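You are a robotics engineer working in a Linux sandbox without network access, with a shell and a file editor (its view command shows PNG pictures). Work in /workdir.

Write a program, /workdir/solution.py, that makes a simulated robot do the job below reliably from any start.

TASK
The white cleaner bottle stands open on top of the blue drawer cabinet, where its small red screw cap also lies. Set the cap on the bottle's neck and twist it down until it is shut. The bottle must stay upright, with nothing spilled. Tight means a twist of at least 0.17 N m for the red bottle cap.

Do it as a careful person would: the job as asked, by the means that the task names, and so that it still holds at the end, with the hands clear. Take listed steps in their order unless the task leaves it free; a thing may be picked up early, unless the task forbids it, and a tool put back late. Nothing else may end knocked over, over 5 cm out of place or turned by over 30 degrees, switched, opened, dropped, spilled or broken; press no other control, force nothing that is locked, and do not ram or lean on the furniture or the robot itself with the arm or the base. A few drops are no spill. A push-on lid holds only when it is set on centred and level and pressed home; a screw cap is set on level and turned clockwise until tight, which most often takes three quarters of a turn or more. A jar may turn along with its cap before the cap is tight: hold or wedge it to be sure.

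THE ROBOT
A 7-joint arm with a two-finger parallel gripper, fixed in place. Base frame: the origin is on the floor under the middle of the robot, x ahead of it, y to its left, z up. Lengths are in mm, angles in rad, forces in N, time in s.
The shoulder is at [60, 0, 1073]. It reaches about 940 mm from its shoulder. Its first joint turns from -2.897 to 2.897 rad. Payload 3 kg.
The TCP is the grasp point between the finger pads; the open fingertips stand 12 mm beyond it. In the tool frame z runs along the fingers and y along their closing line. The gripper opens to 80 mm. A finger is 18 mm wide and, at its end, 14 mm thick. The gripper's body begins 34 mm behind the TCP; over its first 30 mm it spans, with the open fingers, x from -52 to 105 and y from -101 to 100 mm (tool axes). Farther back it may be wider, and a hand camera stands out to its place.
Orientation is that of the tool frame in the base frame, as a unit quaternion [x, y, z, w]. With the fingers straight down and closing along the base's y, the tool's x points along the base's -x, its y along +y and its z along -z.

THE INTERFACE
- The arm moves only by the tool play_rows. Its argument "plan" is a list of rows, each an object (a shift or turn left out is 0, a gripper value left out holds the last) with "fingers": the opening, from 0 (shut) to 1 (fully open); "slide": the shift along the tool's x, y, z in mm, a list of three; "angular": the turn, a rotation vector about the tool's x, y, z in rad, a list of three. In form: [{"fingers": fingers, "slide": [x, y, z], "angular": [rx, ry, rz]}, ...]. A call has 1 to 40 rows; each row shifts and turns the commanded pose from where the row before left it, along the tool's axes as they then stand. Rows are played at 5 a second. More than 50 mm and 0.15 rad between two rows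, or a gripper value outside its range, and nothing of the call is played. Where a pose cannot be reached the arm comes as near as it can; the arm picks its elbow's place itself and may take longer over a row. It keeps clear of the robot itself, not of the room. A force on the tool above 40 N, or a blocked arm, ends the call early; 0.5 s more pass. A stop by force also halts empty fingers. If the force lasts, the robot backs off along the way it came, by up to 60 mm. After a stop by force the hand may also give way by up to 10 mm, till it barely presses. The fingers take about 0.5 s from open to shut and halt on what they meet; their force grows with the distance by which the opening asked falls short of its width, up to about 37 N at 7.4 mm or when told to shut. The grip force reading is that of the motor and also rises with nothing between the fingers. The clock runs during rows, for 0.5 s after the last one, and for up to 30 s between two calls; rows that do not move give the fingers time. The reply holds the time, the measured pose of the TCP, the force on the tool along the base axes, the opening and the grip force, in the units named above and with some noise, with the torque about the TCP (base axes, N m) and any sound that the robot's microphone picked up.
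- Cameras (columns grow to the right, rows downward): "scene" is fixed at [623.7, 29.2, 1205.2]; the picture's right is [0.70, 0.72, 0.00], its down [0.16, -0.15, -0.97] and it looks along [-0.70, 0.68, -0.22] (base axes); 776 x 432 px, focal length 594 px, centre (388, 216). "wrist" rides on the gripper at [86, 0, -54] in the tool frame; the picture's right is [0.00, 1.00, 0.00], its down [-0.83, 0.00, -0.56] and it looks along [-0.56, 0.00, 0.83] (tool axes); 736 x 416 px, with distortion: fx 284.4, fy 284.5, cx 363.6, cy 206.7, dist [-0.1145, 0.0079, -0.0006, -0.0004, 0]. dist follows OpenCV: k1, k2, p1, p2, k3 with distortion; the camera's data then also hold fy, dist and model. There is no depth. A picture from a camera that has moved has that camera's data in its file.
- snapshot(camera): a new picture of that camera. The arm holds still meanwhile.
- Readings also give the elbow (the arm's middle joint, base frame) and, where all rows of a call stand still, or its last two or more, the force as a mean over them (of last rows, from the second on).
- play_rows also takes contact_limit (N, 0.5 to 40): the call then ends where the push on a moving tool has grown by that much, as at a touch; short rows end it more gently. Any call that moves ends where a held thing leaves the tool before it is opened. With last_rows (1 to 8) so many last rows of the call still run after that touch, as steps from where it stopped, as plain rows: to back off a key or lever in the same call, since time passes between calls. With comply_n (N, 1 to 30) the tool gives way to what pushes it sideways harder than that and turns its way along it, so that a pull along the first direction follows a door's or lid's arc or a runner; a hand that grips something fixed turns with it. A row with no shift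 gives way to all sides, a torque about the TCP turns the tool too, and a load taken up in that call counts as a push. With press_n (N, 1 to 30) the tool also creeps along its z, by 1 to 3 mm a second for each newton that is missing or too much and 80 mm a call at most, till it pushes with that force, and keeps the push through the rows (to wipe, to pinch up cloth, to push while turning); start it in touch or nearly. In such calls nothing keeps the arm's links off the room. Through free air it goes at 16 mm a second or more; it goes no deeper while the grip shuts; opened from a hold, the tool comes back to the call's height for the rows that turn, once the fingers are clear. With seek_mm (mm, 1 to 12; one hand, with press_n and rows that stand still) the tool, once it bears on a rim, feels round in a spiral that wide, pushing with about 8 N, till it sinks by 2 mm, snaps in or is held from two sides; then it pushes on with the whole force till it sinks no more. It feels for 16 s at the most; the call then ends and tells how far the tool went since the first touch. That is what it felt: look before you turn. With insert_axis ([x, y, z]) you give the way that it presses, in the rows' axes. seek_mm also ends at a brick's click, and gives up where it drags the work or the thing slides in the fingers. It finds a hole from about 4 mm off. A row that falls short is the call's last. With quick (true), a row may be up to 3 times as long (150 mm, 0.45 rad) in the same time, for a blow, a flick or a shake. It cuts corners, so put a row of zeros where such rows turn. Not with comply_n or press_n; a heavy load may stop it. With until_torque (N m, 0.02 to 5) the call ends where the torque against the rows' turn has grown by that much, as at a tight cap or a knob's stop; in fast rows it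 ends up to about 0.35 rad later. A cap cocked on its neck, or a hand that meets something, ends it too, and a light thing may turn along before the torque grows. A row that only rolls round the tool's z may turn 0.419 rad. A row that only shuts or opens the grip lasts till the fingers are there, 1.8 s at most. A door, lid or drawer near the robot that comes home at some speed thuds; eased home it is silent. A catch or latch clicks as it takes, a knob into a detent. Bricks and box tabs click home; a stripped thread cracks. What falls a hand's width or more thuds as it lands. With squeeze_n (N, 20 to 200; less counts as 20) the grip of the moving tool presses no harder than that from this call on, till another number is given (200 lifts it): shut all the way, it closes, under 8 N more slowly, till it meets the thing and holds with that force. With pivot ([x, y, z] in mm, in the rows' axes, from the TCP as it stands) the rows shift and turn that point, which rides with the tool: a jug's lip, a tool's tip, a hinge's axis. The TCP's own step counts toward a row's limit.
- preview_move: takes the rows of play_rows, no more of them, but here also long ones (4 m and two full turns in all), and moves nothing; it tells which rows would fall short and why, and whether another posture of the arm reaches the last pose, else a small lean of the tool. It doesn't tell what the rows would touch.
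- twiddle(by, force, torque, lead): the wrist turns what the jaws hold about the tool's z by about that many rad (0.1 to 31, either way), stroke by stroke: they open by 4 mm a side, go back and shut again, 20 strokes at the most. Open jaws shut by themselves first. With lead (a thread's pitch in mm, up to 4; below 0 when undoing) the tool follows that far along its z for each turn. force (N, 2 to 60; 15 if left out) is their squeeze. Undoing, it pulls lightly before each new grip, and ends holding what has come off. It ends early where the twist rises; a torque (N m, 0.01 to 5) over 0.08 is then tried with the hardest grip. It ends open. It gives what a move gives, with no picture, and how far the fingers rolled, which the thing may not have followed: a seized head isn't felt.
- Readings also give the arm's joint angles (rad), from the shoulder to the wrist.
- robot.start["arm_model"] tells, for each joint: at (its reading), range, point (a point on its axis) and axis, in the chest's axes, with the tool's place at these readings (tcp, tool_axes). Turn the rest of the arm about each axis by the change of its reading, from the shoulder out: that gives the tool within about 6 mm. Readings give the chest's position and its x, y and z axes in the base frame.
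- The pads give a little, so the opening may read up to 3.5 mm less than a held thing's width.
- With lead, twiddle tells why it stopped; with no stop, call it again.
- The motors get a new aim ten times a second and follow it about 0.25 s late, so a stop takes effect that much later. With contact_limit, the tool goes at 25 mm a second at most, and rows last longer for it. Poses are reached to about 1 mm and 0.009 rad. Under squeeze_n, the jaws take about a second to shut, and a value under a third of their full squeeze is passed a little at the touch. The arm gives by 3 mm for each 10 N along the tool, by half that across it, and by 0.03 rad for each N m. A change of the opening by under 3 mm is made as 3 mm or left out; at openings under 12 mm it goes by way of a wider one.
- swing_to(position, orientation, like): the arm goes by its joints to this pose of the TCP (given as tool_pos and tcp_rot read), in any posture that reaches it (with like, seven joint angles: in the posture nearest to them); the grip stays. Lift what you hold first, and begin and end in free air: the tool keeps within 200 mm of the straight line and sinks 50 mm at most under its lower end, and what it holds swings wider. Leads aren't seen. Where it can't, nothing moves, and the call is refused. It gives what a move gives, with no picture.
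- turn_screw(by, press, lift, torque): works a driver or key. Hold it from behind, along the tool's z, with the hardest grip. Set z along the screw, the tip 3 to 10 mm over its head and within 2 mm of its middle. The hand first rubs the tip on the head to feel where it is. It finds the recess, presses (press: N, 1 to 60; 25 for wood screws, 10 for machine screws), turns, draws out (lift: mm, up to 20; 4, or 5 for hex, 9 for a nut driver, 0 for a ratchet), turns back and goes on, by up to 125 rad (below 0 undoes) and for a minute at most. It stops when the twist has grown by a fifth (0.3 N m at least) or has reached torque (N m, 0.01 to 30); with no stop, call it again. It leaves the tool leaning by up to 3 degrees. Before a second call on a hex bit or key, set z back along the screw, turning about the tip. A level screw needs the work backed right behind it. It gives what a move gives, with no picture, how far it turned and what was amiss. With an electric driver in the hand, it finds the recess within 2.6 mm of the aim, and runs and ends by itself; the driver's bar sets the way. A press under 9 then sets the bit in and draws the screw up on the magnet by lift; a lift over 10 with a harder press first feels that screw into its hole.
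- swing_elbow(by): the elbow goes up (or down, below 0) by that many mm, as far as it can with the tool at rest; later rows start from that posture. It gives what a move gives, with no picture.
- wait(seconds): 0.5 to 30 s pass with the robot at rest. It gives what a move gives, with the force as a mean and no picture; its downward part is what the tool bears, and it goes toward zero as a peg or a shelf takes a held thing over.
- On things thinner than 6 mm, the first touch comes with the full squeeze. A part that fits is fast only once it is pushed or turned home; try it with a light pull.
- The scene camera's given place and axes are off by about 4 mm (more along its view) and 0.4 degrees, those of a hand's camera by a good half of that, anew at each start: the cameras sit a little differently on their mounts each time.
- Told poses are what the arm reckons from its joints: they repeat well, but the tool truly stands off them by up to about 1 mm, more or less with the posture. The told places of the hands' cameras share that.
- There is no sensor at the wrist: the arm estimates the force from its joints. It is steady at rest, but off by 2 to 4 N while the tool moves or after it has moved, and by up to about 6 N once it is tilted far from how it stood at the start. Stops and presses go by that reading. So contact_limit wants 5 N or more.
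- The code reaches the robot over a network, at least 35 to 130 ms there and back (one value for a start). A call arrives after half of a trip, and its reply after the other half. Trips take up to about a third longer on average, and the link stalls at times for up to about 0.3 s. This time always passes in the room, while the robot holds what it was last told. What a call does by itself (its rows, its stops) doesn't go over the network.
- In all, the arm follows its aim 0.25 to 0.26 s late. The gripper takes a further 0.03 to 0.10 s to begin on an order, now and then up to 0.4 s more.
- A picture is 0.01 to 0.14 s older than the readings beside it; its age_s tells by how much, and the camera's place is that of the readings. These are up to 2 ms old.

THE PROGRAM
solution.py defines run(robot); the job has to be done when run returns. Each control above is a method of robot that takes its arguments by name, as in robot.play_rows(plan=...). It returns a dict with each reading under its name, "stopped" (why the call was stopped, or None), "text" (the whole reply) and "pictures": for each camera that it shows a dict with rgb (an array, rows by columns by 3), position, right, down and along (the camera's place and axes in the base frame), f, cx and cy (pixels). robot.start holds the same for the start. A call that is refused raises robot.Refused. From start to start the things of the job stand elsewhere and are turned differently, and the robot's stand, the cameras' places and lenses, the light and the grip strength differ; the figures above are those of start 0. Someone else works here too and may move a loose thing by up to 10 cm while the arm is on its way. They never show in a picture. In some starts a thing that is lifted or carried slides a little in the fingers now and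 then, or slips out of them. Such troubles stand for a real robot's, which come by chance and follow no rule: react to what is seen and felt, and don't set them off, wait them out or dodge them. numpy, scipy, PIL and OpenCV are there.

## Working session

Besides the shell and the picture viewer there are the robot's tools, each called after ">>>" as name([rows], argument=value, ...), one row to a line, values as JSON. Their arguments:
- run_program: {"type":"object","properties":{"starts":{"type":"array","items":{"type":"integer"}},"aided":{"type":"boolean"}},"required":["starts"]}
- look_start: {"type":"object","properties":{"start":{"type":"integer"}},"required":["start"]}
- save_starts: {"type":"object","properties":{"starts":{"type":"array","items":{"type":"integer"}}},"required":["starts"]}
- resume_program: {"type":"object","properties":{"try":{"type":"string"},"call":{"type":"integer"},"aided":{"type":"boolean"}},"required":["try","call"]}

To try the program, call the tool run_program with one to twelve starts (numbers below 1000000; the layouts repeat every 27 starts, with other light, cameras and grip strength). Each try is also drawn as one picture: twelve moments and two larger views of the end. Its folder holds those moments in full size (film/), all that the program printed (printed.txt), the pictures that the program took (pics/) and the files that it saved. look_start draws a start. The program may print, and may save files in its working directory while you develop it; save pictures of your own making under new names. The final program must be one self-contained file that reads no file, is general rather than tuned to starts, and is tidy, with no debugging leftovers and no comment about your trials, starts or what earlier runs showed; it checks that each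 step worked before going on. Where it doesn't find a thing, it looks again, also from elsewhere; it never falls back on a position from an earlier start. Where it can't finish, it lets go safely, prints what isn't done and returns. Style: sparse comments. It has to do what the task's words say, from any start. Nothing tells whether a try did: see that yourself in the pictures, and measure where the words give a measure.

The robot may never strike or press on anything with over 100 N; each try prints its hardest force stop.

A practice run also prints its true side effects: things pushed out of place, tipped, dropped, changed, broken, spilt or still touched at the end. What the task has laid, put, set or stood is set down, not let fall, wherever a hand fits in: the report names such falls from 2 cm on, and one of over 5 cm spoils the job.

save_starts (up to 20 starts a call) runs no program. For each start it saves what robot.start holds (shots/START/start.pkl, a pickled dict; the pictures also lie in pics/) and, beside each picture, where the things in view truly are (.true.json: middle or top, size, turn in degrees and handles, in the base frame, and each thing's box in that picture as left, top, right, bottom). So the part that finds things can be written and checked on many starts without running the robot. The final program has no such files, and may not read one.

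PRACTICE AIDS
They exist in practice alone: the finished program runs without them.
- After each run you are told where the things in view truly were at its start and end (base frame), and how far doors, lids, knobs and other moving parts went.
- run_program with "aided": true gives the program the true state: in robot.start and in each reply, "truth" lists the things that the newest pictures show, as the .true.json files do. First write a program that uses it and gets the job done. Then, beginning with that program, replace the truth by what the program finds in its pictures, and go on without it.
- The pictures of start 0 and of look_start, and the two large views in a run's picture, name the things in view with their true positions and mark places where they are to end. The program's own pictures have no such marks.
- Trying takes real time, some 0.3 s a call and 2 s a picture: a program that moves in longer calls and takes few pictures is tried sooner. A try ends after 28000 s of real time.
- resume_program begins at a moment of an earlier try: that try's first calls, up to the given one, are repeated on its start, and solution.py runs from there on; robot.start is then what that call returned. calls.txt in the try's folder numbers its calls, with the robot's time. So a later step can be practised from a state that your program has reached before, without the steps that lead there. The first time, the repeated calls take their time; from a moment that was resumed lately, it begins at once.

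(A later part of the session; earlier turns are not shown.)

```bash
cd /workdir; ls dev; wc -l dev/p_*.py; cat dev/x_cage.py; cat dev/p_job.py
```

```text
build.sh
cam.py
crops.py
data.py
e1.py
e10.py
e2.py
e3.py
e4.py
e5.py
e6.py
e7.py
e8.py
e9.py
final.py
lib.py
moved.py
moved2.py
off.py
p_arm.py
p_dbg.py
p_fit.py
p_fit_v4.py
p_flip.py
p_head.py
p_job.py
p_job_v1.py
p_job_v2.py
p_job_v3.py
p_job_v4.py
p_neck.py
p_shift.py
p_vis.py
p_weak.py
s1.png
s2.png
s3.png
sheet.py
show.sh
sum.py
t1.py
t2.py
t3.py
t4.py
t5.py
t6.py
t_dish.py
t_dish2.py
t_gauge.py
t_l2.py
t_l3.py
t_lean.py
t_loose.py
t_ring.py
t_sink.py
t_swing.py
t_tiles.py
t_tilt.py
top.py
v.png
vis.py
x_cage.py
x_cloth.py
x_top.py
   105 dev/p_arm.py
    38 dev/p_dbg.py
   145 dev/p_fit.py
   139 dev/p_fit_v4.py
    28 dev/p_flip.py
    69 dev/p_head.py
   646 dev/p_job.py
   476 dev/p_job_v1.py
   577 dev/p_job_v2.py
   606 dev/p_job_v3.py
   624 dev/p_job_v4.py
    11 dev/p_neck.py
    28 dev/p_shift.py
   182 dev/p_vis.py
     7 dev/p_weak.py
  3681 total

def run(robot):
    job = Job(robot); arm = job.arm
    def show(tag):
        r = robot.snapshot(camera="wrist")
        c = [(t["centre"], t["tilt"]) for t in r["truth"] if "cap" in t["name"]]
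        print(tag, arm.state["tool_pos"], round(arm.pose[2], 2), arm.state["wrist_force"][2], arm.state["finger_gap"], c)
    arm.wait(0.5)
    job.held = np.array([2.0, 0, 10.8]); job.level_tilt = -0.489 + np.pi
    arm.move(at_level(arm.pose, 1000), step=20.0)
    yaw = 5.782
    pose = job.cap_pose(np.array([354.0, 641, 816.3]), yaw, 0.873)
    arm.move(at_level(pose, 1000), step=20.0)
    arm.move(at_level(pose, pose[0][2] + 25), step=5.0, contact_limit=8); show("above")
    arm.move(at_level(pose, 817), step=2.0, contact_limit=6); show("down")
    for o in (0.3, 0.34, 0.38, 0.42, OPEN):
        arm.play([{"fingers": o}, {}, {}]); show(o)
    arm.wait(2.0); show("wait")
    centre = np.r_[job.cap_centre()[:2], 815.0]
    poses = [(centre - 7.5 * attitude(yaw, t)[:, 2], yaw, t) for t in np.linspace(0.873, -0.489, 12)]
    poses = [at_level(p, max(p[0][2], lowest(p[2]))) for p in poses]
    arm.move(*poses[1:6]); show("mid")
    arm.move(*poses[6:]); show("back")
    arm.grip(0.0); show("grip")


def hand_points(gap):
    parts = [*fingers(gap),
             block((-23, 23), (-102, 102), (-85, -34), 14), block((-33, 33), (-102, 108), (-104, -80), 14),
             block((-53, -22), (-23, 23), (-86, -43), 12),
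             block((70, 108), (-22, 22), (-88, -46), 12), block((25, 75), (-12, 12), (-105, -70), 14)]
    parts += [circle(np.array([0, 0, -z]), UP, 50 if z < 150 else 66, 20) for z in range(100, 301, 25)]
    parts += [circle(np.array([-42, -42, -z]), UP, 32, 14) for z in (105, 130, 155)]
    return np.vstack(parts)


HAND = hand_points(80 * OPEN)


def lowest(tilt):
    """The lowest level of the TCP at which the hand stays clear of the cabinet."""
    return TOP + (np.where(HAND[:, 2] < -20, 5.0, 1.7) - HAND @ attitude(0.0, tilt)[2]).max()


def wrist_joint(pose):
    """Roughly where the joint behind the hand is, and its axis."""
    along = attitude(*pose[1:])[:, 2]
    flange = pose[0] - 207 * along
    axis = unit(np.cross(along, SHOULDER - flange))
    return flange + 88 * np.cross(axis, along), axis


def cylinder_distance(points, centre, radius, top):
    aside, above = np.linalg.norm(points[:, :2] - centre[:2], axis=1) - radius, points[:, 2] - top
    return (np.hypot(np.maximum(aside, 0), np.maximum(above, 0)) + np.minimum(np.maximum(aside, above), 0)).min()


def in_reach(pose):
    """Whether the wrist stays within the arm's length, at the pose and lifted from it."""
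    return all(np.linalg.norm(wrist_joint(at_level(pose, level))[0] - SHOULDER) < 700 for level in (pose[0][2], TRAVEL))


def lean(axis, yaw):
    """How far the hand has to tilt to stand an axis upright."""
    return np.arctan2(axis @ bearing(yaw), axis[2])


class NeckSearch:
    """The odds of where, about its reckoned place, the cap will drop on the neck."""

    def __init__(self, yaw):
        self.offsets = grid((0, 0), yaw, (12, 5), 0.25, 0).reshape(-1, 3)
        self.along, across, _ = (self.offsets @ turn(yaw * UP)).T
        self.odds = np.exp(-np.hypot(self.along / 1.5, across / 0.5))
        self.hint = 1.0

    def chances(self, offset):
        return np.exp(-np.sum((self.offsets - offset)[:, :2] ** 2, 1) ** 2)

    def aim(self):
        return max(self.offsets, key=lambda offset: self.chances(offset) @ (self.odds * self.hint))

    def missed(self, offset, sight):
        """A cap on the rim that seems too low or high is nearer to the camera, or farther, than was thought."""
        self.odds *= 1 - 0.95 * self.chances(offset)
        slope = sight[2] / np.linalg.norm(sight[:2])
        self.hint = 0.03 + np.exp(-((offset[2] - ON_RIM - slope * self.along) / 0.7) ** 2)
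        debug("miss", offset, slope, (offset[2] - ON_RIM) / slope)


class Unfinished(Exception):
    pass


class Job:
    def __init__(self, robot):
        self.robot, self.arm = robot, Arm(robot)
        self.mount = np.zeros(6)
        self.views, self.things, self.dishes = [], [], []
        self.cabinet = self.cap = self.ring = None
        self.held = None  # the cap's middle in the tool frame
        self.level_tilt = 0.0  # the tool's tilt that holds it upright
        self.border = self.free_load = 0.0
        self.home = None  # where the bottle is kept once the cap is on
        self.weak_grip = False

    # Looking

    def snapshot(self):
        view = View(self.robot.snapshot(camera="wrist")["pictures"]["wrist"], self.mount)
        for finger in fingers(self.arm.state["finger_gap"]):
            view.hidden |= view.mask(self.arm.place + finger @ self.arm.axes.T, 8)
        return view

    def note(self, view, fit, thing, size, level, tolerance):
        """Adds a sighting to `thing`, or starts a new one if it lies elsewhere now."""
        debug("note", size, fit.centre, fit.axis, len(fit.planes), fit.border, fit.error, thing and thing.centre)
        tolerance += np.linalg.norm(fit.centre - view.told_place) / 100
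        if thing is None or np.linalg.norm(fit.centre - thing.centre) > tolerance or abs(fit.axis @ thing.axis) < 0.9:
            debug("NEW THING", size, fit.centre, fit.axis, fit.error, thing and thing.centre)
            thing = Thing(size, level, fit.centre, fit.axis)
        if not thing.sightings:
            self.things.append(thing)
        thing.sightings.append((view, fit))
        return thing

    def look_for_cap(self, view, tolerance):
        self.views.append(view)
        guess, score = self.cabinet.spot_cap([view])
        fit = self.cap and trace_cap(view, self.cap.centre, self.cap.axis)
        if not fit and score > 35:
            fit = trace_loose_cap(view, guess, self.cap.axis if self.cap else UP)
        if fit:
            self.cap = self.note(view, fit, self.cap, CAP, resting_level(fit.axis), tolerance)
            self.cap.axis = resting_axis(top_end(view, fit.centre, fit.axis))
        return bool(fit)

    def look_for_ring(self, view, tolerance):
        cover = self.cap and self.cap.centre if self.held is None else self.cap_centre()
        guess, score = self.cabinet.spot_ring([view], cover)
        fit = self.ring and (score > 7 or self.held is not None) and trace_ring(view, self.ring.centre)
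        if not fit and score > 7:
            fit = trace_ring(view, guess)
        if fit:
            self.ring = self.note(view, fit, self.ring, RING, RING_LEVEL, tolerance)
        return bool(fit)

    def look(self, view=None, tolerance=3.0):
        """Updates the cap on the cabinet and the bottle; returns which of the two were seen."""
        view = view or self.snapshot()
        seen = self.held is None and self.look_for_cap(view, tolerance), self.look_for_ring(view, tolerance)
        adjust(self.mount, self.things)
        debug("look", self.mount, self.cap and self.cap.centre, self.ring and self.ring.centre)
        return seen

    def find_cabinet(self):
        guesses = [guess for picture in self.robot.start["pictures"].values()
                   for guess in cap_guesses(View(picture, np.zeros(6)))]
        angles = [azimuth(centre) for _, centre in sorted(guesses, key=lambda guess: guess[0])[:2]]
        angles += [min(azimuth(self.arm.place), 1.5) - offset for offset in (0.0, 0.6)]
        self.arm.leave_mast()
        for angle in angles:
            place = np.r_[SHOULDER[:2], 1200] + 380 * bearing(angle)
            pose = (place, self.arm.pose[1], 0.0)
            if not (self.arm.can_reach(pose) and self.arm.move(pose)):
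                continue
            views = []
            for wrist in (0.7, 0.0, -0.7):
                self.arm.move((place, yaw_for(place, wrist), 0.0))
                views.append(self.snapshot())
            cabinet = Cabinet(views, place + 270 * bearing(angle))
            if cabinet.score > 0.6:
                self.cabinet = cabinet
                for view in views:
                    self.look(view, tolerance=12.0)
                return
        raise Unfinished("the cabinet was not found")

    def stand_over(self, point, level, wrist):
        place = self.open_spot(point, level)
        self.travel((place, yaw_for(place, wrist), 0.0))

    def search(self, found):
        """Looks down on the cabinet from further places until `found` holds."""
        for offset in [(0, 100), (-150, 150), (150, 150), (0, -100), (0, 250), (-150, -100), (150, -100)]:
            for wrist in (0.9, -0.9):
                if found():
                    return True
                self.stand_over(self.cabinet.middle + self.cabinet.axes @ [*offset, 0], 1090, wrist)
                self.look(tolerance=12.0)
        return found()

    def calibrate(self):
        """Views the bottle's ring from three sides, which tells how the camera sits on the hand."""
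        if not self.search(lambda: self.ring is not None):
            raise Unfinished("the bottle was not found")
        sightings = []
        for wrist in (-1.0, 0.0, 1.0, 0.4, -0.6, -1.6, -0.2):
            self.stand_over(self.ring.centre, 1025, wrist)
            if self.look(tolerance=12.0)[1]:
                sightings.append(self.ring)
            if sightings.count(self.ring) >= 3:
                return
        raise Unfinished("the bottle's neck could not be made out")

    def find_ring(self):
        old, count = self.ring, len(self.ring.sightings)
        if not self.search(lambda: self.ring is not old or len(old.sightings) > count):
            raise Unfinished("the bottle was lost from view")

    def find_dish(self):
        """The hand keeps clear both of where the dish stood at first and of where it was seen last."""
        spots = [self.cabinet.spot_dish(views) for views in (self.views[:6], self.views[-5:])]
        debug("dish", spots)
        self.dishes = [centre for centre, score in spots if score > 0.08]

    # Moving about

    def open_spot(self, point, level):
        """The nearest place where the upright hand can turn freely."""
        place = np.r_[point[:2], level]
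        place -= max(self.cabinet.local(place)[1] - HOUSING[1] + 135, 0) * self.cabinet.axes[:, 1]
        return place - max(np.linalg.norm((place - SHOULDER)[:2]) - 745, 0) * bearing(azimuth(place))

    def way(self, pose):
        """Waypoints to a pose above the things, turning the hand only where it has room."""
        place, yaw, tilt = self.arm.pose
        place[2] = max(place[2], TRAVEL)
        if abs(pose[1] - yaw) + abs(pose[2] - tilt) < 0.15 and np.linalg.norm((pose[0] - place)[:2]) < 20:
            return [pose]
        return [(self.open_spot(place, place[2]), yaw, 0.0), (self.open_spot(pose[0], pose[0][2]), pose[1], 0.0), pose]

    def rise(self):
        return self.arm.place[2] > TRAVEL - 3 or self.arm.move(at_level(self.arm.pose, TRAVEL), step=20.0)

    def travel(self, pose):
        return self.rise() and self.arm.move(*self.way(pose), step=35.0 if self.held is None else 20.0)

    def clearance(self, pose):
        """The least distance of hand and wrist to the housing and, on a straight way down, to the things."""
        joint, axis = wrist_joint(pose)
        wrist = np.vstack([circle(joint + side * axis, axis, 55, 16) for side in range(-90, 91, 30)])
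        points = np.vstack([pose[0] + HAND @ attitude(*pose[1:]).T, wrist])
        distances = [self.cabinet.housing_distance(points).min(), wrist[:, 2].min() - TOP - 30]
        if pose[0][2] < RING_LEVEL:
            distances += [cylinder_distance(points, self.ring.centre, BOTTLE[0], TOP + 124),
                          cylinder_distance(points, self.ring.centre, RING[0], TOP + BOTTLE[1])]
            distances += [cylinder_distance(points, dish, DISH[0] + 4, TOP + DISH[1]) for dish in self.dishes]
        return min(distances)

    def first_reachable(self, options):
        """The cheapest of the (cost, pose) options that the arm can get to."""
        for cost, pose in sorted(options, key=lambda option: option[0])[:25]:
            debug("option", cost, pose, self.clearance(pose))
            if self.arm.can_reach(*self.way(at_level(pose, TRAVEL)), pose):
                return pose
        return None

    def stroke(self, tilt):
        """The yaw from which the hand can turn clockwise on the bottle, and how far."""
        place = self.ring.centre + (SHUT + GRIP) * UP
        poses = [(place, yaw, tilt) for yaw in yaw_for(place, WRISTS)]
        labels, count = ndimage.label([in_reach(pose) and self.clearance(pose) > 12 for pose in poses])
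        if not count:
            return None, 0.0
        free = WRISTS[labels == np.bincount(labels)[1:].argmax() + 1]
        first = np.clip(-STROKE / 2 - 0.2, free[0], max(free[-1] - STROKE, free[0]))
        return yaw_for(place, first), min(free[-1] - first, STROKE)

    def tilt_costs(self):
        spans = {tilt: self.stroke(tilt)[1] for tilt in TILTS}
        return {tilt: 25 * abs(tilt) + 15 * max(1.3 - span, 0) for tilt, span in spans.items() if span > 0.3}

    # Fetching the cap

    def upright_grasps(self):
        """Grasps whose tilt also suits the turning on the bottle, each with its cost."""
        for tilt, cost in self.tilt_costs().items():
            place = np.r_[self.cap.centre[:2], max(CAP_LEVEL + GRIP, lowest(tilt))]
            for yaw in yaw_for(place, WRISTS):
                yield cost, (place, yaw, tilt)

    def righting_grasps(self):
        """Grasps of a fallen cap, costed by how far from upright it would be once the hand has tilted."""
        centre, axis = self.cap.centre, self.cap.axis
        yaws = yaw_for(centre, WRISTS)
        if not axis[2]:
            heading = np.arctan2(axis[1], axis[0]) + np.pi * np.arange(-1, 5)
            yaws = heading[(heading > yaws.min()) & (heading < yaws.max())]
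        for yaw, tilt in itertools.product(yaws, np.r_[TILTS, TILT_RANGE[0], 0.78]):
            place = centre - 7.5 * attitude(yaw, tilt)[:, 2]
            gain = TILT_RANGE[1] - tilt if axis[2] or lean(axis, yaw) > 0 else tilt - TILT_RANGE[0]
            cost = 4 * tilt - (60 if axis[2] else 20) * gain  # a low camera sees which end is open
< truncated lines 375-448 >
... in the fingers; returns whether the cap is still well held."""
        centre, axis, across = self.cap_centre(), self.cap_axis(), self.arm.axes[:, 1]
        fit = self.arm.holding and trace(view, centre, axis, CAP, [4 * UP, across], 0.1 * across,
                                         reach=26, border=self.border, limit=1.5)
        debug("hold", fit and (fit.centre[2] - centre[2], (fit.centre - centre) @ across, np.cross(axis, fit.axis) @ across, fit.error, len(fit.planes)), self.arm.state["finger_gap"])
        if not fit:
            return False
        if fit.axis @ axis < np.cos(0.09): debug("SWING")
        if abs(fit.centre[2] - centre[2]) > 1.5: debug("SLIP")
        self.hold(np.r_[centre[:2], fit.centre[2]], fit.axis if fit.axis @ axis < np.cos(0.09) else axis)
        return True

    def resting_poses(self):
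        """Poses that set the held cap down as nearly upright as the hand can tilt, each with its cost."""
        tilt = np.clip(self.level_tilt, *TILT_RANGE)
        level = resting_level(turn([0, self.level_tilt - tilt, 0]) @ UP)
        for spot in grid(self.cabinet.middle, self.cabinet.angle, (280, 350), 70.0, level).reshape(-1, 3):
            cloth = self.cabinet.cloth_share(spot)
            for yaw in yaw_for(spot, WRISTS[2:-2:3]):
                pose = self.cap_pose(spot, yaw, tilt)
                pose = at_level(pose, max(pose[0][2], lowest(tilt)) + self.cabinet.padding(spot))
                poses = [pose, (pose[0], yaw, TILT_RANGE[0])]
                room = min(map(self.clearance, poses)) if all(map(in_reach, poses)) else 0
                if room > 10:
                    remote = np.linalg.norm(self.cabinet.local(spot)) / 50
                    rough = 6 * (cloth > 0) + 4 * (0 < cloth < 1)
                    yield abs(yaw - yaw_for(spot, -0.8)) + remote + rough - min(room, 50) / 5, pose

    def put_down(self):
        """Sets a held cap back on the cabinet and opens the fingers."""
        if self.arm.holding:
            self.rise()
            pose = self.first_reachable(self.resting_poses())
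            if pose is None:
                raise Unfinished("there is no room to put the cap down")
            level, floor = pose[0][2], lowest(pose[2]) + self.cabinet.padding(pose[0]) - 1
            above = at_level(pose, level + 25)
            if self.travel(at_level(pose, TRAVEL)) and self.arm.move(above, step=5.0, contact_limit=8):
                self.arm.move(at_level(pose, max(level - 4, floor)), step=2.0, contact_limit=6)
                axis = resting_axis(self.cap_axis())
                self.cap = Thing(CAP, resting_level(axis), np.r_[self.cap_centre()[:2], resting_level(axis)], axis)
                debug("put", self.cap_centre(), self.cap_axis(), self.arm.state["stopped"])
                debug_truth(self)
        self.arm.ease_open()
        self.held = None
        self.rise()

    # Setting it on the neck

    def hover(self):
        """Brings the cap down to just above the neck, watching both; returns the yaw, or None."""
        for _ in range(6):
            ring, (yaw, _) = self.ring, self.stroke(self.level_tilt)
            if yaw is None:
                return None
            self.travel(at_level(self.cap_pose(ring.centre, yaw), TRAVEL))
            for height in (18.0, 6.0, None):
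                view = self.snapshot()
                if not self.check_hold(view):
                    return None
                if not self.look(view)[1]:
                    self.find_ring()
                    break
                if self.ring is not ring:
                    break
                if height is None:
                    return yaw
                self.arm.move(self.cap_pose(ring.centre + (ON_RIM + height) * UP, yaw), step=10.0)
        return None

    def touch_down(self, target, yaw):
        """Lowers the cap; returns whether it came to bear on something."""
        self.arm.settle(self.cap_pose(target + (ON_RIM + 4) * UP, yaw))
        self.free_load = self.arm.load
        for _ in range(3):
            self.arm.move(self.cap_pose(target + (SHUT - 3) * UP, yaw), step=2.0, contact_limit=6)
            debug("touch", target - self.ring.centre, self.cap_centre() - self.ring.centre, self.arm.state["wrist_force"], self.arm.state["stopped"])
            if self.cap_centre()[2] < target[2] + ON_RIM + 2:
                break
        return self.cap_centre()[2] > target[2] + SHUT - 1.5

    def seat(self):
        """Lowers the cap on the neck; where it lands on the rim, it is lifted and tried close by."""
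        search = None
        for _ in range(16):
            if search is None:
                yaw = self.hover()
                if yaw is None:
                    return False
                ring, search = self.ring, NeckSearch(yaw)
            touched = self.touch_down(ring.centre + search.aim(), yaw)
            view = self.snapshot()
            if not self.check_hold(view):
                return False
            if touched and self.cap_centre()[2] < ring.centre[2] + SHUT + 6:
                return True
            if touched and self.look(view)[1] and self.ring is ring:
                search.missed(self.cap_centre() - ring.centre, view.told_place - self.cap_centre())
            else:
                search = None
            self.arm.move(at_level(self.arm.pose, self.arm.place[2] + 5), step=3.0)
        return False

    # Screwing it down

    def hold_on_bottle(self, centre, axis):
        """Cap and bottle are one now, and centred between the fingers."""
        self.hold(centre, axis)
        self.held[1] = 0.0
        self.ring.centre[:2] = self.cap_centre()[:2]
        if self.home is None or np.linalg.norm((self.home - self.ring.centre)[:2]) > 30:
            self.home = self.cabinet.within(self.ring.centre, BOTTLE[0] + 12)

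    def press(self, force):
        """Sets the press on the cap in small steps, centring anew as the arm bends; False if the fingers slid."""
        for _ in range(22):
            missing = force - self.arm.load
            aside = (self.ring.centre - self.cap_centre()) * [1, 1, 0]
            if missing > -1.5 and self.cap_centre()[2] < self.ring.centre[2] + SHUT - 3.5:
                return False
            if abs(missing) < 1.5 and np.linalg.norm(aside) < 0.6:
                break
            target = self.cap_centre() + 0.7 * aside - np.clip(0.4 * missing, -2.0, 2.0) * UP
            self.arm.play(self.arm.rows([self.cap_pose(target, self.arm.pose[1])], 0.8) + [{}])
            debug("press", force, self.cap_centre() - self.ring.centre, self.cap_axis()[:2], self.arm.state["wrist_force"], self.arm.state["wrist_torque"], self.arm.state["finger_gap"], self.arm.state["finger_force"], self.arm.state["stopped"])
        return True

    def twist(self, angle):
        """Turns the cap clockwise about its own axis."""
        done = self.arm.play([{"angular": (-self.arm.axes[2] * angle / 10).tolist()}] * 10, pivot=self.held.tolist())
        debug("twist", round(angle, 2), self.cap_centre() - self.ring.centre, self.cap_axis()[:2], self.arm.state["wrist_force"], self.arm.state["wrist_torque"], self.arm.state["finger_gap"], self.arm.state["finger_force"], self.arm.state["stopped"])
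        return done

    def feel_twist(self, angle):
        """Twists and returns the torque; its reading has an offset, so only what fades at rest counts."""
        if not self.twist(angle):
            return 0.0
        strained = self.arm.state["wrist_torque"][2]
        self.arm.wait(7.0)
        self.arm.wait(1.0)
        debug("gauge", strained - self.arm.state["wrist_torque"][2], np.linalg.norm((self.cap_centre() - self.ring.centre)[:2]), self.arm.state["wrist_force"])
        debug_truth(self)
        return strained - self.arm.state["wrist_torque"][2]

    def release(self):
        """Takes the press off and opens; a bottle that has crept away is eased back first."""
        self.press(self.free_load + 1)
        debug_truth(self)
        astray = (self.home - self.ring.centre) * [1, 1, 0]
        if self.arm.holding and np.linalg.norm(astray) > 5:
            self.ring.centre += astray
            self.arm.move(self.cap_pose(self.cap_centre() + astray, self.arm.pose[1]), step=1.0, contact_limit=8)
            debug("HOME", astray, self.arm.state["wrist_force"], self.arm.state["stopped"])
            debug_truth(self)
        self.arm.ease_open()
        self.held = None

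    def inspect(self):
        """Finds the capped bottle again; returns the cap's height over the ring, or None."""
        view = self.snapshot()
        middle = self.ring.centre + (SHUT + 7) / 2 * UP
        for guess in (middle, self.cabinet.spot_cap([view], middle[2])[0]):
            both = trace(view, guess, UP, (CAP[0], SHUT + 9), SIDEWAYS, reach=20, limit=2.0)
            ring = both and trace_ring(view, np.r_[both.centre[:2], self.ring.centre[2]], reach=0)
            cap = ring and trace(view, ring.centre + SHUT * UP, UP, CAP, 10 * UP,
                                 reach=5, facing=(-1.1, -0.4), border=self.border, limit=1.5)
            debug("inspect", both and both.error, ring and (ring.centre - self.ring.centre, ring.error), cap and (cap.centre[2] - ring.centre[2], cap.error))
            if cap and cap.centre[2] > ring.centre[2] + SHUT - 3:
                self.ring.centre = ring.centre
                return cap.centre[2] - ring.centre[2]
        return None

    def is_capped(self):
        """Whether a lost cap has dropped on the neck."""
        self.stand_over(self.ring.centre, 1025, 0.0)
        return self.inspect() is not None

    def find_capped(self):
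        height = self.inspect()
        for wrist in (0.0, -1.0, 1.0):
            if height is None:
                self.stand_over(self.ring.centre, 1040, wrist)
                height = self.inspect()
        if height is None:
            raise Unfinished("the cap was not seen on the bottle")
        return height

    def over_cap(self):
        """Brings the open hand to the start of a stroke, above the cap; returns the stroke's length."""
        costs = self.tilt_costs()
        if not costs:
            raise Unfinished("there is no room to turn the cap")
        tilt = min(costs, key=costs.get)
        yaw, span = self.stroke(tilt)
        pose = (self.ring.centre + (SHUT + GRIP + 27) * UP, yaw, tilt)
        if abs(tilt - self.arm.pose[2]) > 0.05 or np.linalg.norm((pose[0] - self.arm.place)[:2]) > 15:
            self.travel(at_level(pose, TRAVEL))
        self.arm.move(at_level(self.arm.pose, pose[0][2]), pose, step=15.0)
        return span

    def grip_on_bottle(self, centre):
        _, yaw, tilt = self.arm.pose
        pose = (centre + (GRIP + 4 * abs(tilt)) * UP, yaw, tilt)
        if self.arm.move(at_level(pose, pose[0][2] + 20), pose, step=5.0, contact_limit=8):
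            self.arm.settle(pose)
            self.free_load = self.arm.load
            self.arm.grip(0.0)
        if not self.arm.holding:
            raise Unfinished("the cap could not be gripped on the bottle")
        self.hold_on_bottle(centre, UP)

    def rest_on_top(self, centre):
        """Brings the fingertips over the cap's top, to turn it by friction where a grip would slide."""
        _, yaw, self.level_tilt = self.arm.pose
        lower_edge = np.array([-np.clip(90 * self.level_tilt, -9, 9), 0, 12])
        self.held = lower_edge - CAP[1] / 2 * attitude(0.0, self.level_tilt)[2]
        self.arm.grip(NARROW)
        self.arm.settle(self.cap_pose(centre + 4 * UP, yaw))
        self.free_load = self.arm.load

    def regrip(self):
        """Takes hold of the cap again at the start of a stroke; returns the stroke's length."""
        for _ in range(4):
            span = self.over_cap()
            height = self.find_capped()
            if np.linalg.norm((self.ring.centre - self.arm.place)[:2]) < 10:
                break
        else:
            raise Unfinished("the bottle does not stay in place")
        take_hold = self.rest_on_top if self.weak_grip else self.grip_on_bottle
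        take_hold(self.ring.centre + np.clip(height, SHUT, SHUT + 3) * UP)
        return span

    def tighten(self, span):
        """Turns in strokes until the cap has felt tight three times; returns the last torque felt.

        Pressing down keeps the bottle from turning along.
        """
        turned = torque = tight = 0
        debug_truth(self)
        for _ in range(60):
            free = turned < FREE_TURN
            if span >= 0.15 and not self.press(LIGHT_PRESS if free else PRESS):
                self.weak_grip, span = True, 0.0
                debug("WEAK")
            if span < 0.15:
                self.release()
                span = self.regrip()
                continue
            step = min(span, 0.5 if free else 0.15 if torque > 0.12 else 0.3)
            span, turned = span - step, turned + step
            debug("turned", turned)
            if free:
                self.twist(step)
                continue
            torque = self.feel_twist(step)
            tight += torque >= TIGHT
            if tight == 3:
                self.release()
                return torque
            if np.linalg.norm((self.cap_centre() - self.ring.centre)[:2]) > 1.2:
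                span = 0.0
        raise Unfinished("the cap is on the bottle but did not come tight")

    def set_cap(self):
        """Gets the cap on the neck and ends holding it there; returns how far the hand can turn."""
        for _ in range(25):
            if self.cap is None and self.is_capped():
                return self.regrip()
            if not self.pick():
                self.rise()
            elif self.cap_axis()[2] > 0.9 and self.seat():
                self.hold_on_bottle(self.ring.centre + SEATED * UP, self.cap_axis())
                return self.stroke(self.level_tilt)[1]
            else:
                self.put_down()
        raise Unfinished("the cap could not be set on the bottle")

    def do(self):
        self.find_cabinet()
        self.calibrate()
        torque = self.tighten(self.set_cap())
        self.arm.move(at_level(self.arm.pose, self.arm.place[2] + 25), step=10.0)
        if self.find_capped() > SHUT + 2:
            raise Unfinished("the cap turned tight but does not look fully down")
        return torque

    def let_go(self):
        if self.held is not None:
            self.put_down() if self.home is None else self.release()
        if self.cabinet is not None:
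            self.travel((self.open_spot(self.arm.place, 1120), self.arm.pose[1], 0.0))


def run(robot):
    job = Job(robot)
    try:
        print(f"The cap is on the bottle and tight, at about {job.do():.2f} N m.")
    except (Unfinished, robot.Refused) as trouble:
        print("Not done:", trouble)
    try:
        job.let_go()
    except (Unfinished, robot.Refused) as trouble:
        print("The hand could not be taken clear:", trouble)
```

```bash
cd /workdir; cat dev/p_head.py dev/p_arm.py; cat dev/p_dbg.py; cat dev/p_flip.py; cat dev/build.sh; cat dev/final.py
```

```text
"""Sets the red screw cap on the cleaner bottle and twists it tight. Lengths in mm, base frame."""
import collections
import itertools

import cv2
import numpy as np
from scipy import ndimage
from scipy.optimize import least_squares
from scipy.spatial.transform import Rotation

UP = np.array([0.0, 0.0, 1.0])
SIDEWAYS = 50 * np.eye(3)[:2]
SHOULDER = np.array([60.0, 0.0, 1073.0])
MAST = np.array([-150.0, 170.0])

TOP = 800.0
CABINET = np.array([516.0, 616.0])
HOUSING = np.array([143.0, 363.0])  # its corner from the cabinet's middle; it runs left and back

# (radius, height) of the round things, and the level of their middles
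CAP, CAP_LEVEL = (15.0, 16.0), TOP + 8
RING, RING_LEVEL = (14.8, 2.0), TOP + 131
BOTTLE = (28.0, 148.0)
DISH = (46.0, 50.0)
CLOTH = 2.5

# Heights of the cap's middle over the ring, and of the TCP over the cap's middle
ON_RIM, SEATED, SHUT, GRIP = 24.7, 15.2, 12.5, 6.0
TRAVEL = TOP + 200
OPEN, NARROW = 0.6, 0.26

WRISTS = np.arange(-3.2, 1.55, 0.1)
TILTS = np.radians([0, -8, 8, -14, 14, -20, 20, -25, 28, 36])
TILT_RANGE = np.radians([-28, 50])
STROKE = 1.9
FREE_TURN = 3.6
LIGHT_PRESS, PRESS = 14.0, 35.0
TIGHT = 0.18


def unit(vector):
    return vector / np.linalg.norm(vector, axis=-1, keepdims=True)


def turn(vector):
    return Rotation.from_rotvec(vector).as_matrix()


def bearing(angle):
    return np.array([np.cos(angle), np.sin(angle), 0.0])


def block(xs, ys, zs, spacing=9.0):
    """Points on the surface of a box."""
    axes = [np.linspace(low, high, int((high - low) / spacing) + 2) for low, high in (xs, ys, zs)]
    points = np.array(list(itertools.product(*axes)))
    return points[((points == points.min(0)) | (points == points.max(0))).any(1)]


def circle(centre, axis, radius, count=72):
    u = unit(np.cross(axis, np.eye(3)[np.argmin(abs(axis))]))
    angles = np.linspace(0, 2 * np.pi, count, endpoint=False)[:, None]
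    return centre + radius * (np.cos(angles) * u + np.sin(angles) * np.cross(axis, u))


def fingers(gap):
    """Outline points of the two fingers in the tool frame."""
    one = np.vstack([block((-10, 10), (0, 15), (-10, 12)), block((-11, 11), (8, 32), (-34, -26))]) + [0, gap / 2, 0]
    return one, one * [1, -1, 1]


def azimuth(point):
    """Bearing from the shoulder, with the cut on the side away from the mast."""
    angle = np.arctan2(point[1] - SHOULDER[1], point[0] - SHOULDER[0])
    return (angle + np.pi / 2) % (2 * np.pi) - np.pi / 2


def yaw_for(point, wrist):
    """Yaw that puts the last joint near `wrist`; at 0 the camera is on the robot's side."""
    return azimuth(point) + np.pi - wrist


def attitude(yaw, tilt=0.0):
    """Fingers down, closing line level; a positive tilt raises the camera."""
    return turn(yaw * UP) @ np.diag([1.0, -1.0, -1.0]) @ turn([0.0, tilt, 0.0])


def at_level(pose, level):
    return np.r_[pose[0][:2], level], pose[1], pose[2]


class Arm:
    """Poses are (place, yaw, tilt); the yaw is unwrapped, so it also tells the way round."""

    def __init__(self, robot):
        self.robot = robot
        self.state = robot.start

    @property
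    def place(self):
        return np.array(self.state["tool_pos"], float)

    @property
    def axes(self):
        return Rotation.from_quat(self.state["tcp_rot"]).as_matrix()

    @property
    def pose(self):
        axes = self.axes
        yaw = np.arctan2(axes[0, 1], -axes[1, 1])
        near = yaw_for(self.place, self.state["joint angles"][6])
        return self.place, near + (yaw - near + np.pi) % (2 * np.pi) - np.pi, np.arcsin(axes[2, 0])

    @property
    def load(self):
        return self.state["wrist_force"][2]

    @property
    def holding(self):
        return 24 < self.state["finger_gap"] < 34

    def rows(self, poses, step=35.0, swing=0.13):
        rows, last, axes = [], self.pose, self.axes
        for pose in poses:
            shift = pose[0] - last[0]
            angle = np.hypot(pose[1] - last[1], pose[2] - last[2])
            count = int(max(np.linalg.norm(shift) / step, angle / swing)) + 1
            for part in np.arange(1, count + 1) / count:
                after = attitude(last[1] + part * (pose[1] - last[1]), last[2] + part * (pose[2] - last[2]))
                rows.append({"slide": (shift / count @ axes).tolist(),
                             "angular": Rotation.from_matrix(axes.T @ after).as_rotvec().tolist()})
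                axes = after
            last = pose
        return rows

    def play(self, rows, **options):
        """Returns whether all rows ran in full."""
        for first in range(0, len(rows), 40):
            self.state = self.robot.play_rows(plan=rows[first:first + 40], **options)
            if self.state["stopped"] or "out of reach" in self.state["text"]:
                return False
        return True

    def move(self, *poses, step=35.0, **options):
        return self.play(self.rows(poses, step) + [{}], **options)

    def settle(self, pose):
        """Corrects the place, always arriving from above so that the joints' play stays the same."""
        for _ in range(5):
            self.move(at_level(pose, pose[0][2] + 4), pose, step=3.0)
            debug("settle", self.place - pose[0], self.pose[1] - pose[1], self.pose[2] - pose[2], self.axes[2, 1])
            if np.linalg.norm((pose[0] - self.place)[:2]) < 0.35:
                break

    def grip(self, opening, **options):
        self.play([{"fingers": opening}, {}], **options)

    def ease_open(self):
        """Lets the grip fade before the fingers part, as a sudden release kicks what they held."""
        self.play([row for opening in (0.3, 0.34, 0.38, 0.42, OPEN) for row in ({"fingers": opening}, {}, {})])

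    def wait(self, seconds):
        self.state = self.robot.wait(seconds=seconds)

    def can_reach(self, *poses):
        return "would fall short" not in self.robot.preview_move(plan=self.rows(poses, 200.0, 0.8))

    def leave_mast(self):
        """If the forearm lies behind the robot's mast, takes the hand round the mast's inner side."""
        elbow, wrist = np.array(self.robot.start["arm_model"]["point"])[3:5, :2]
        along, offset = unit(wrist - elbow), MAST - elbow
        if along @ offset > 0 and along[0] * offset[1] - along[1] * offset[0] < 55:
            self.move(*[(np.r_[MAST, 1190] + 190 * bearing(angle), 3.7, 0.0)
                        for angle in np.radians(np.arange(135, 391, 22.5))])


_log = open("debug.txt", "w")
def debug(*items):
    def fmt(x):
        if isinstance(x, np.ndarray): return str(np.round(x, 3 if abs(x).max(initial=0) < 10 else 2).tolist())
        if isinstance(x, (float, np.floating)): return f"{x:.3f}"
        if isinstance(x, (tuple, list)): return "(" + " ".join(map(fmt, x)) + ")"
        return str(x)
    _log.write(" ".join(map(fmt, items)) + "\n"); _log.flush()
_play = Arm.play
def _logged(self, rows, **options):
    done = _play(self, rows, **options)
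    if not done: debug("STOP", self.state["t"], self.place, self.state["stopped"], [l[:150] for l in self.state["text"].split("\n") if "reach" in l], self.state["joint angles"])
    return done
Arm.play = _logged
_snap = Job.snapshot
def _snapped(self):
    r = self.robot.snapshot(camera="wrist")
    class R:
        def snapshot(s, camera): return r
    real, self.robot = self.robot, R()
    view = _snap(self); self.robot = real
    debug("PIC", self.arm.state["t"], self.arm.pose, self.arm.state["joint angles"][6], [(t["name"][:7], t["centre"], t.get("tilt")) for t in r.get("truth", []) if t["name"] in ("cleaner bottle", "red bottle cap", "steel dish")])
    return view
Job.snapshot = _snapped

def debug_truth(job):
    if "truth" not in job.robot.start: return
    r = job.robot.snapshot(camera="wrist")
    t = {x["name"]: x for x in r.get("truth", [])}
    b, c = t.get("cleaner bottle"), t.get("red bottle cap")
    if b and c:
        rel = b["yaw"] - c["yaw"]
        if not hasattr(job, "_rel"): job._rel0 = job._rel = rel
        job._rel += (rel - job._rel + 90) % 360 - 90
        debug("TRUE rel", job._rel - job._rel0, "bottle", b["yaw"], b["centre"], b["tilt"], "cap", c["yaw"], c["centre"], c["tilt"])
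    else: debug("TRUE none", c)

_calibrate = Job.calibrate
def _flip(self):
    _calibrate(self)
    while not self.pick():
        self.rise()
    self.rise()
    if self.arm.holding:
        keep = self.level_tilt
        self.level_tilt = keep + 0.0
        best = None
        for spot in grid(self.cabinet.middle, self.cabinet.angle, (140, 210), 70.0, TOP + 60).reshape(-1, 3):
            for yaw in yaw_for(spot, WRISTS[12:-12:4]):
                pose = (spot, yaw, 0.87)
                room = min(self.clearance(pose), 60) if in_reach(pose) else 0
                if best is None or room > best[0]:
                    best = (room, pose)
        pose = best[1]
        self.travel(at_level(pose, TRAVEL))
        self.arm.move(pose, step=10.0)
        self.arm.play([{"angular": [0, 0.25, 0]}, {"angular": [0, 0.25, 0], "fingers": 1.0}, {}, {}], quick=True)
        self.arm.wait(2.0)
        debug("FLIPPED")
        debug_truth(self)
        self.arm.move(pose)
    self.held = self.cap = None
    self.rise()
Job.calibrate = _flip
cd /workdir; cat dev/p_head.py dev/p_vis.py dev/p_fit.py dev/p_arm.py dev/p_job.py dev/p_dbg.py > solution.py; python -m pyflakes solution.py 2>/dev/null; python -m py_compile solution.py
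import re
s=''.join(open(f'/workdir/dev/p_{n}.py').read() for n in ('head','vis','fit','arm','job'))
s=''.join(l for l in s.splitlines(True) if not re.search(r'\bdebug(_truth)?\(',l))
open('/workdir/solution.py','w').write(s)
```

```bash
cd /workdir; sed -n 1,20p dev/p_job.py; echo ......; sed -n 235,360p dev/p_job.py
```

```text
def hand_points(gap):
    parts = [*fingers(gap),
             block((-23, 23), (-102, 102), (-85, -34), 14), block((-33, 33), (-102, 108), (-104, -80), 14),
             block((-53, -22), (-23, 23), (-86, -43), 12),
             block((70, 108), (-22, 22), (-88, -46), 12), block((25, 75), (-12, 12), (-105, -70), 14)]
    parts += [circle(np.array([0, 0, -z]), UP, 50 if z < 150 else 66, 20) for z in range(100, 301, 25)]
    parts += [circle(np.array([-42, -42, -z]), UP, 32, 14) for z in (105, 130, 155)]
    return np.vstack(parts)


HAND = hand_points(80 * OPEN)


def lowest(tilt):
    """The lowest level of the TCP at which the hand stays clear of the cabinet."""
    return TOP + (np.where(HAND[:, 2] < -20, 5.0, 1.7) - HAND @ attitude(0.0, tilt)[2]).max()


......
    def stroke(self, tilt):
        """The yaw from which the hand can turn clockwise on the bottle, and how far."""
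        place = self.ring.centre + (SHUT + GRIP) * UP
        poses = [(place, yaw, tilt) for yaw in yaw_for(place, WRISTS)]
        labels, count = ndimage.label([in_reach(pose) and self.clearance(pose) > 12 for pose in poses])
        if not count:
            return None, 0.0
        free = WRISTS[labels == np.bincount(labels)[1:].argmax() + 1]
        first = np.clip(-STROKE / 2 - 0.2, free[0], max(free[-1] - STROKE, free[0]))
        return yaw_for(place, first), min(free[-1] - first, STROKE)

    def tilt_costs(self):
        spans = {tilt: self.stroke(tilt)[1] for tilt in TILTS}
        return {tilt: 25 * abs(tilt) + 15 * max(1.3 - span, 0) for tilt, span in spans.items() if span > 0.3}

    # Fetching the cap

    def upright_grasps(self):
        """Grasps whose tilt also suits the turning on the bottle, each with its cost."""
        for tilt, cost in self.tilt_costs().items():
            place = np.r_[self.cap.centre[:2], max(CAP_LEVEL + GRIP, lowest(tilt))]
            for yaw in yaw_for(place, WRISTS):
                yield cost, (place, yaw, tilt)

    def righting_grasps(self):
        """Grasps of a fallen cap, costed by how far from upright it would be once the hand has tilted."""
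        centre, axis = self.cap.centre, self.cap.axis
        yaws = yaw_for(centre, WRISTS)
        if not axis[2]:
            heading = np.arctan2(axis[1], axis[0]) + np.pi * np.arange(-1, 5)
            yaws = heading[(heading > yaws.min()) & (heading < yaws.max())]
        for yaw, tilt in itertools.product(yaws, np.r_[TILTS, TILT_RANGE[0], 0.78]):
            place = centre - 7.5 * attitude(yaw, tilt)[:, 2]
            gain = TILT_RANGE[1] - tilt if axis[2] or lean(axis, yaw) > 0 else tilt - TILT_RANGE[0]
            cost = 4 * tilt - (60 if axis[2] else 20) * gain  # a low camera sees which end is open
            yield cost, (np.r_[place[:2], max(place[2], lowest(tilt))], yaw, tilt)

    def plan_grasp(self):
        options = []
        for cost, pose in self.upright_grasps() if self.cap.axis[2] > 0 else self.righting_grasps():
            room = self.clearance(pose) if in_reach(pose) else 0
            bottle_unseen = (self.ring.centre - pose[0]) @ bearing(pose[1]) > 40
            if room > 3:
                cost += 200 / min(room, 25) + abs(pose[1] - yaw_for(pose[0], -0.4)) + 3 * bottle_unseen
                options.append((cost, pose))
        return self.first_reachable(options)

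    def pick(self):
        """One go at grasping the cap; gives up early if something does not lie as it was planned for."""
        if not self.search(lambda: self.cap is not None):
            raise Unfinished("the cap was not found on the cabinet")
        self.find_dish()
        self.rise()
        cap, axis, ring, pose = self.cap, self.cap.axis, self.ring, self.plan_grasp()
        if pose is None:
            raise Unfinished("there is no room to grasp the cap")
        offset, level = pose[0] - cap.centre, pose[0][2] + self.cabinet.padding(cap.centre)
        self.travel(at_level(pose, TRAVEL))
        self.arm.grip(OPEN)
        for height in (45.0, 0.0, None):
            if not self.look()[0]:
                self.cap = None
            if self.arm.place[2] > RING_LEVEL:
                self.find_dish()
            if self.cap is not cap or cap.axis @ axis < 0.98 or self.ring is not ring or self.clearance(pose) < 1:
                return False
            if height is None:
                return self.close_on_cap()
            if not self.arm.move(at_level((cap.centre + offset, *pose[1:]), level + height), step=5.0, contact_limit=8):
                return False

    def close_on_cap(self):
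        """Shuts the fingers; the pictures before and after tell how the cap shifted as they did."""
        before, cap, self.cap = self.views[-1], self.cap, None
        self.arm.grip(0.0)
        after = self.snapshot()
        before.hidden |= after.hidden
        across = self.arm.axes[:, 1]
        centred = cap.centre - (cap.centre - self.arm.place) @ across * across
        axis = cap.sightings[-1][1].axis * np.sign(cap.sightings[-1][1].axis @ cap.axis)
        squared = unit(axis - axis @ across * across)
        still = trace(before, cap.centre, axis, CAP, UP, reach=0, limit=1.5)
        shifted = still and trace(after, centred, squared, CAP, np.cross(across, UP), border=still.border, limit=1.5)
        debug("held", (cap.centre - self.arm.place) @ self.arm.axes, still and still.border, shifted and ((shifted.centre - cap.centre) @ self.arm.axes, shifted.error), self.arm.state["finger_gap"])
        if not (shifted and self.arm.holding):
            self.arm.grip(OPEN)
            return False
        self.border = still.border
        self.hold(shifted.centre, squared)
        return True

    def hold(self, centre, axis):
        place, yaw, tilt = self.arm.pose
        self.held = (centre - place) @ self.arm.axes
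        self.level_tilt = tilt + (np.pi if axis[2] < -0.9 else lean(axis, yaw))

    def cap_centre(self):
        return self.arm.place + self.arm.axes @ self.held

    def cap_axis(self):
        return self.arm.axes @ attitude(0.0, self.level_tilt)[2]

    def cap_pose(self, centre, yaw, tilt=None):
        """The pose that holds the cap at `centre`, upright unless another tilt is given."""
        tilt = self.level_tilt if tilt is None else tilt
        return centre - attitude(yaw, tilt) @ self.held, yaw, tilt

    def check_hold(self, view):
        """Follows any sliding in the fingers; returns whether the cap is still well held."""
        centre, axis, across = self.cap_centre(), self.cap_axis(), self.arm.axes[:, 1]
        fit = self.arm.holding and trace(view, centre, axis, CAP, [4 * UP, across], 0.1 * across,
                                         reach=26, border=self.border, limit=1.5)
        debug("hold", fit and (fit.centre[2] - centre[2], (fit.centre - centre) @ across, np.cross(axis, fit.axis) @ across, fit.error, len(fit.planes)), self.arm.state["finger_gap"])
        if not fit:
            return False
        if fit.axis @ axis < np.cos(0.09): debug("SWING")
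        if abs(fit.centre[2] - centre[2]) > 1.5: debug("SLIP")
        self.hold(np.r_[centre[:2], fit.centre[2]], fit.axis if fit.axis @ axis < np.cos(0.09) else axis)
        return True

    def resting_poses(self):
        """Poses that set the held cap down as nearly upright as the hand can tilt, each with its cost."""
        tilt = np.clip(self.level_tilt, *TILT_RANGE)
        level = resting_level(turn([0, self.level_tilt - tilt, 0]) @ UP)
        for spot in grid(self.cabinet.middle, self.cabinet.angle, (280, 350), 70.0, level).reshape(-1, 3):
            cloth = self.cabinet.cloth_share(spot)
```

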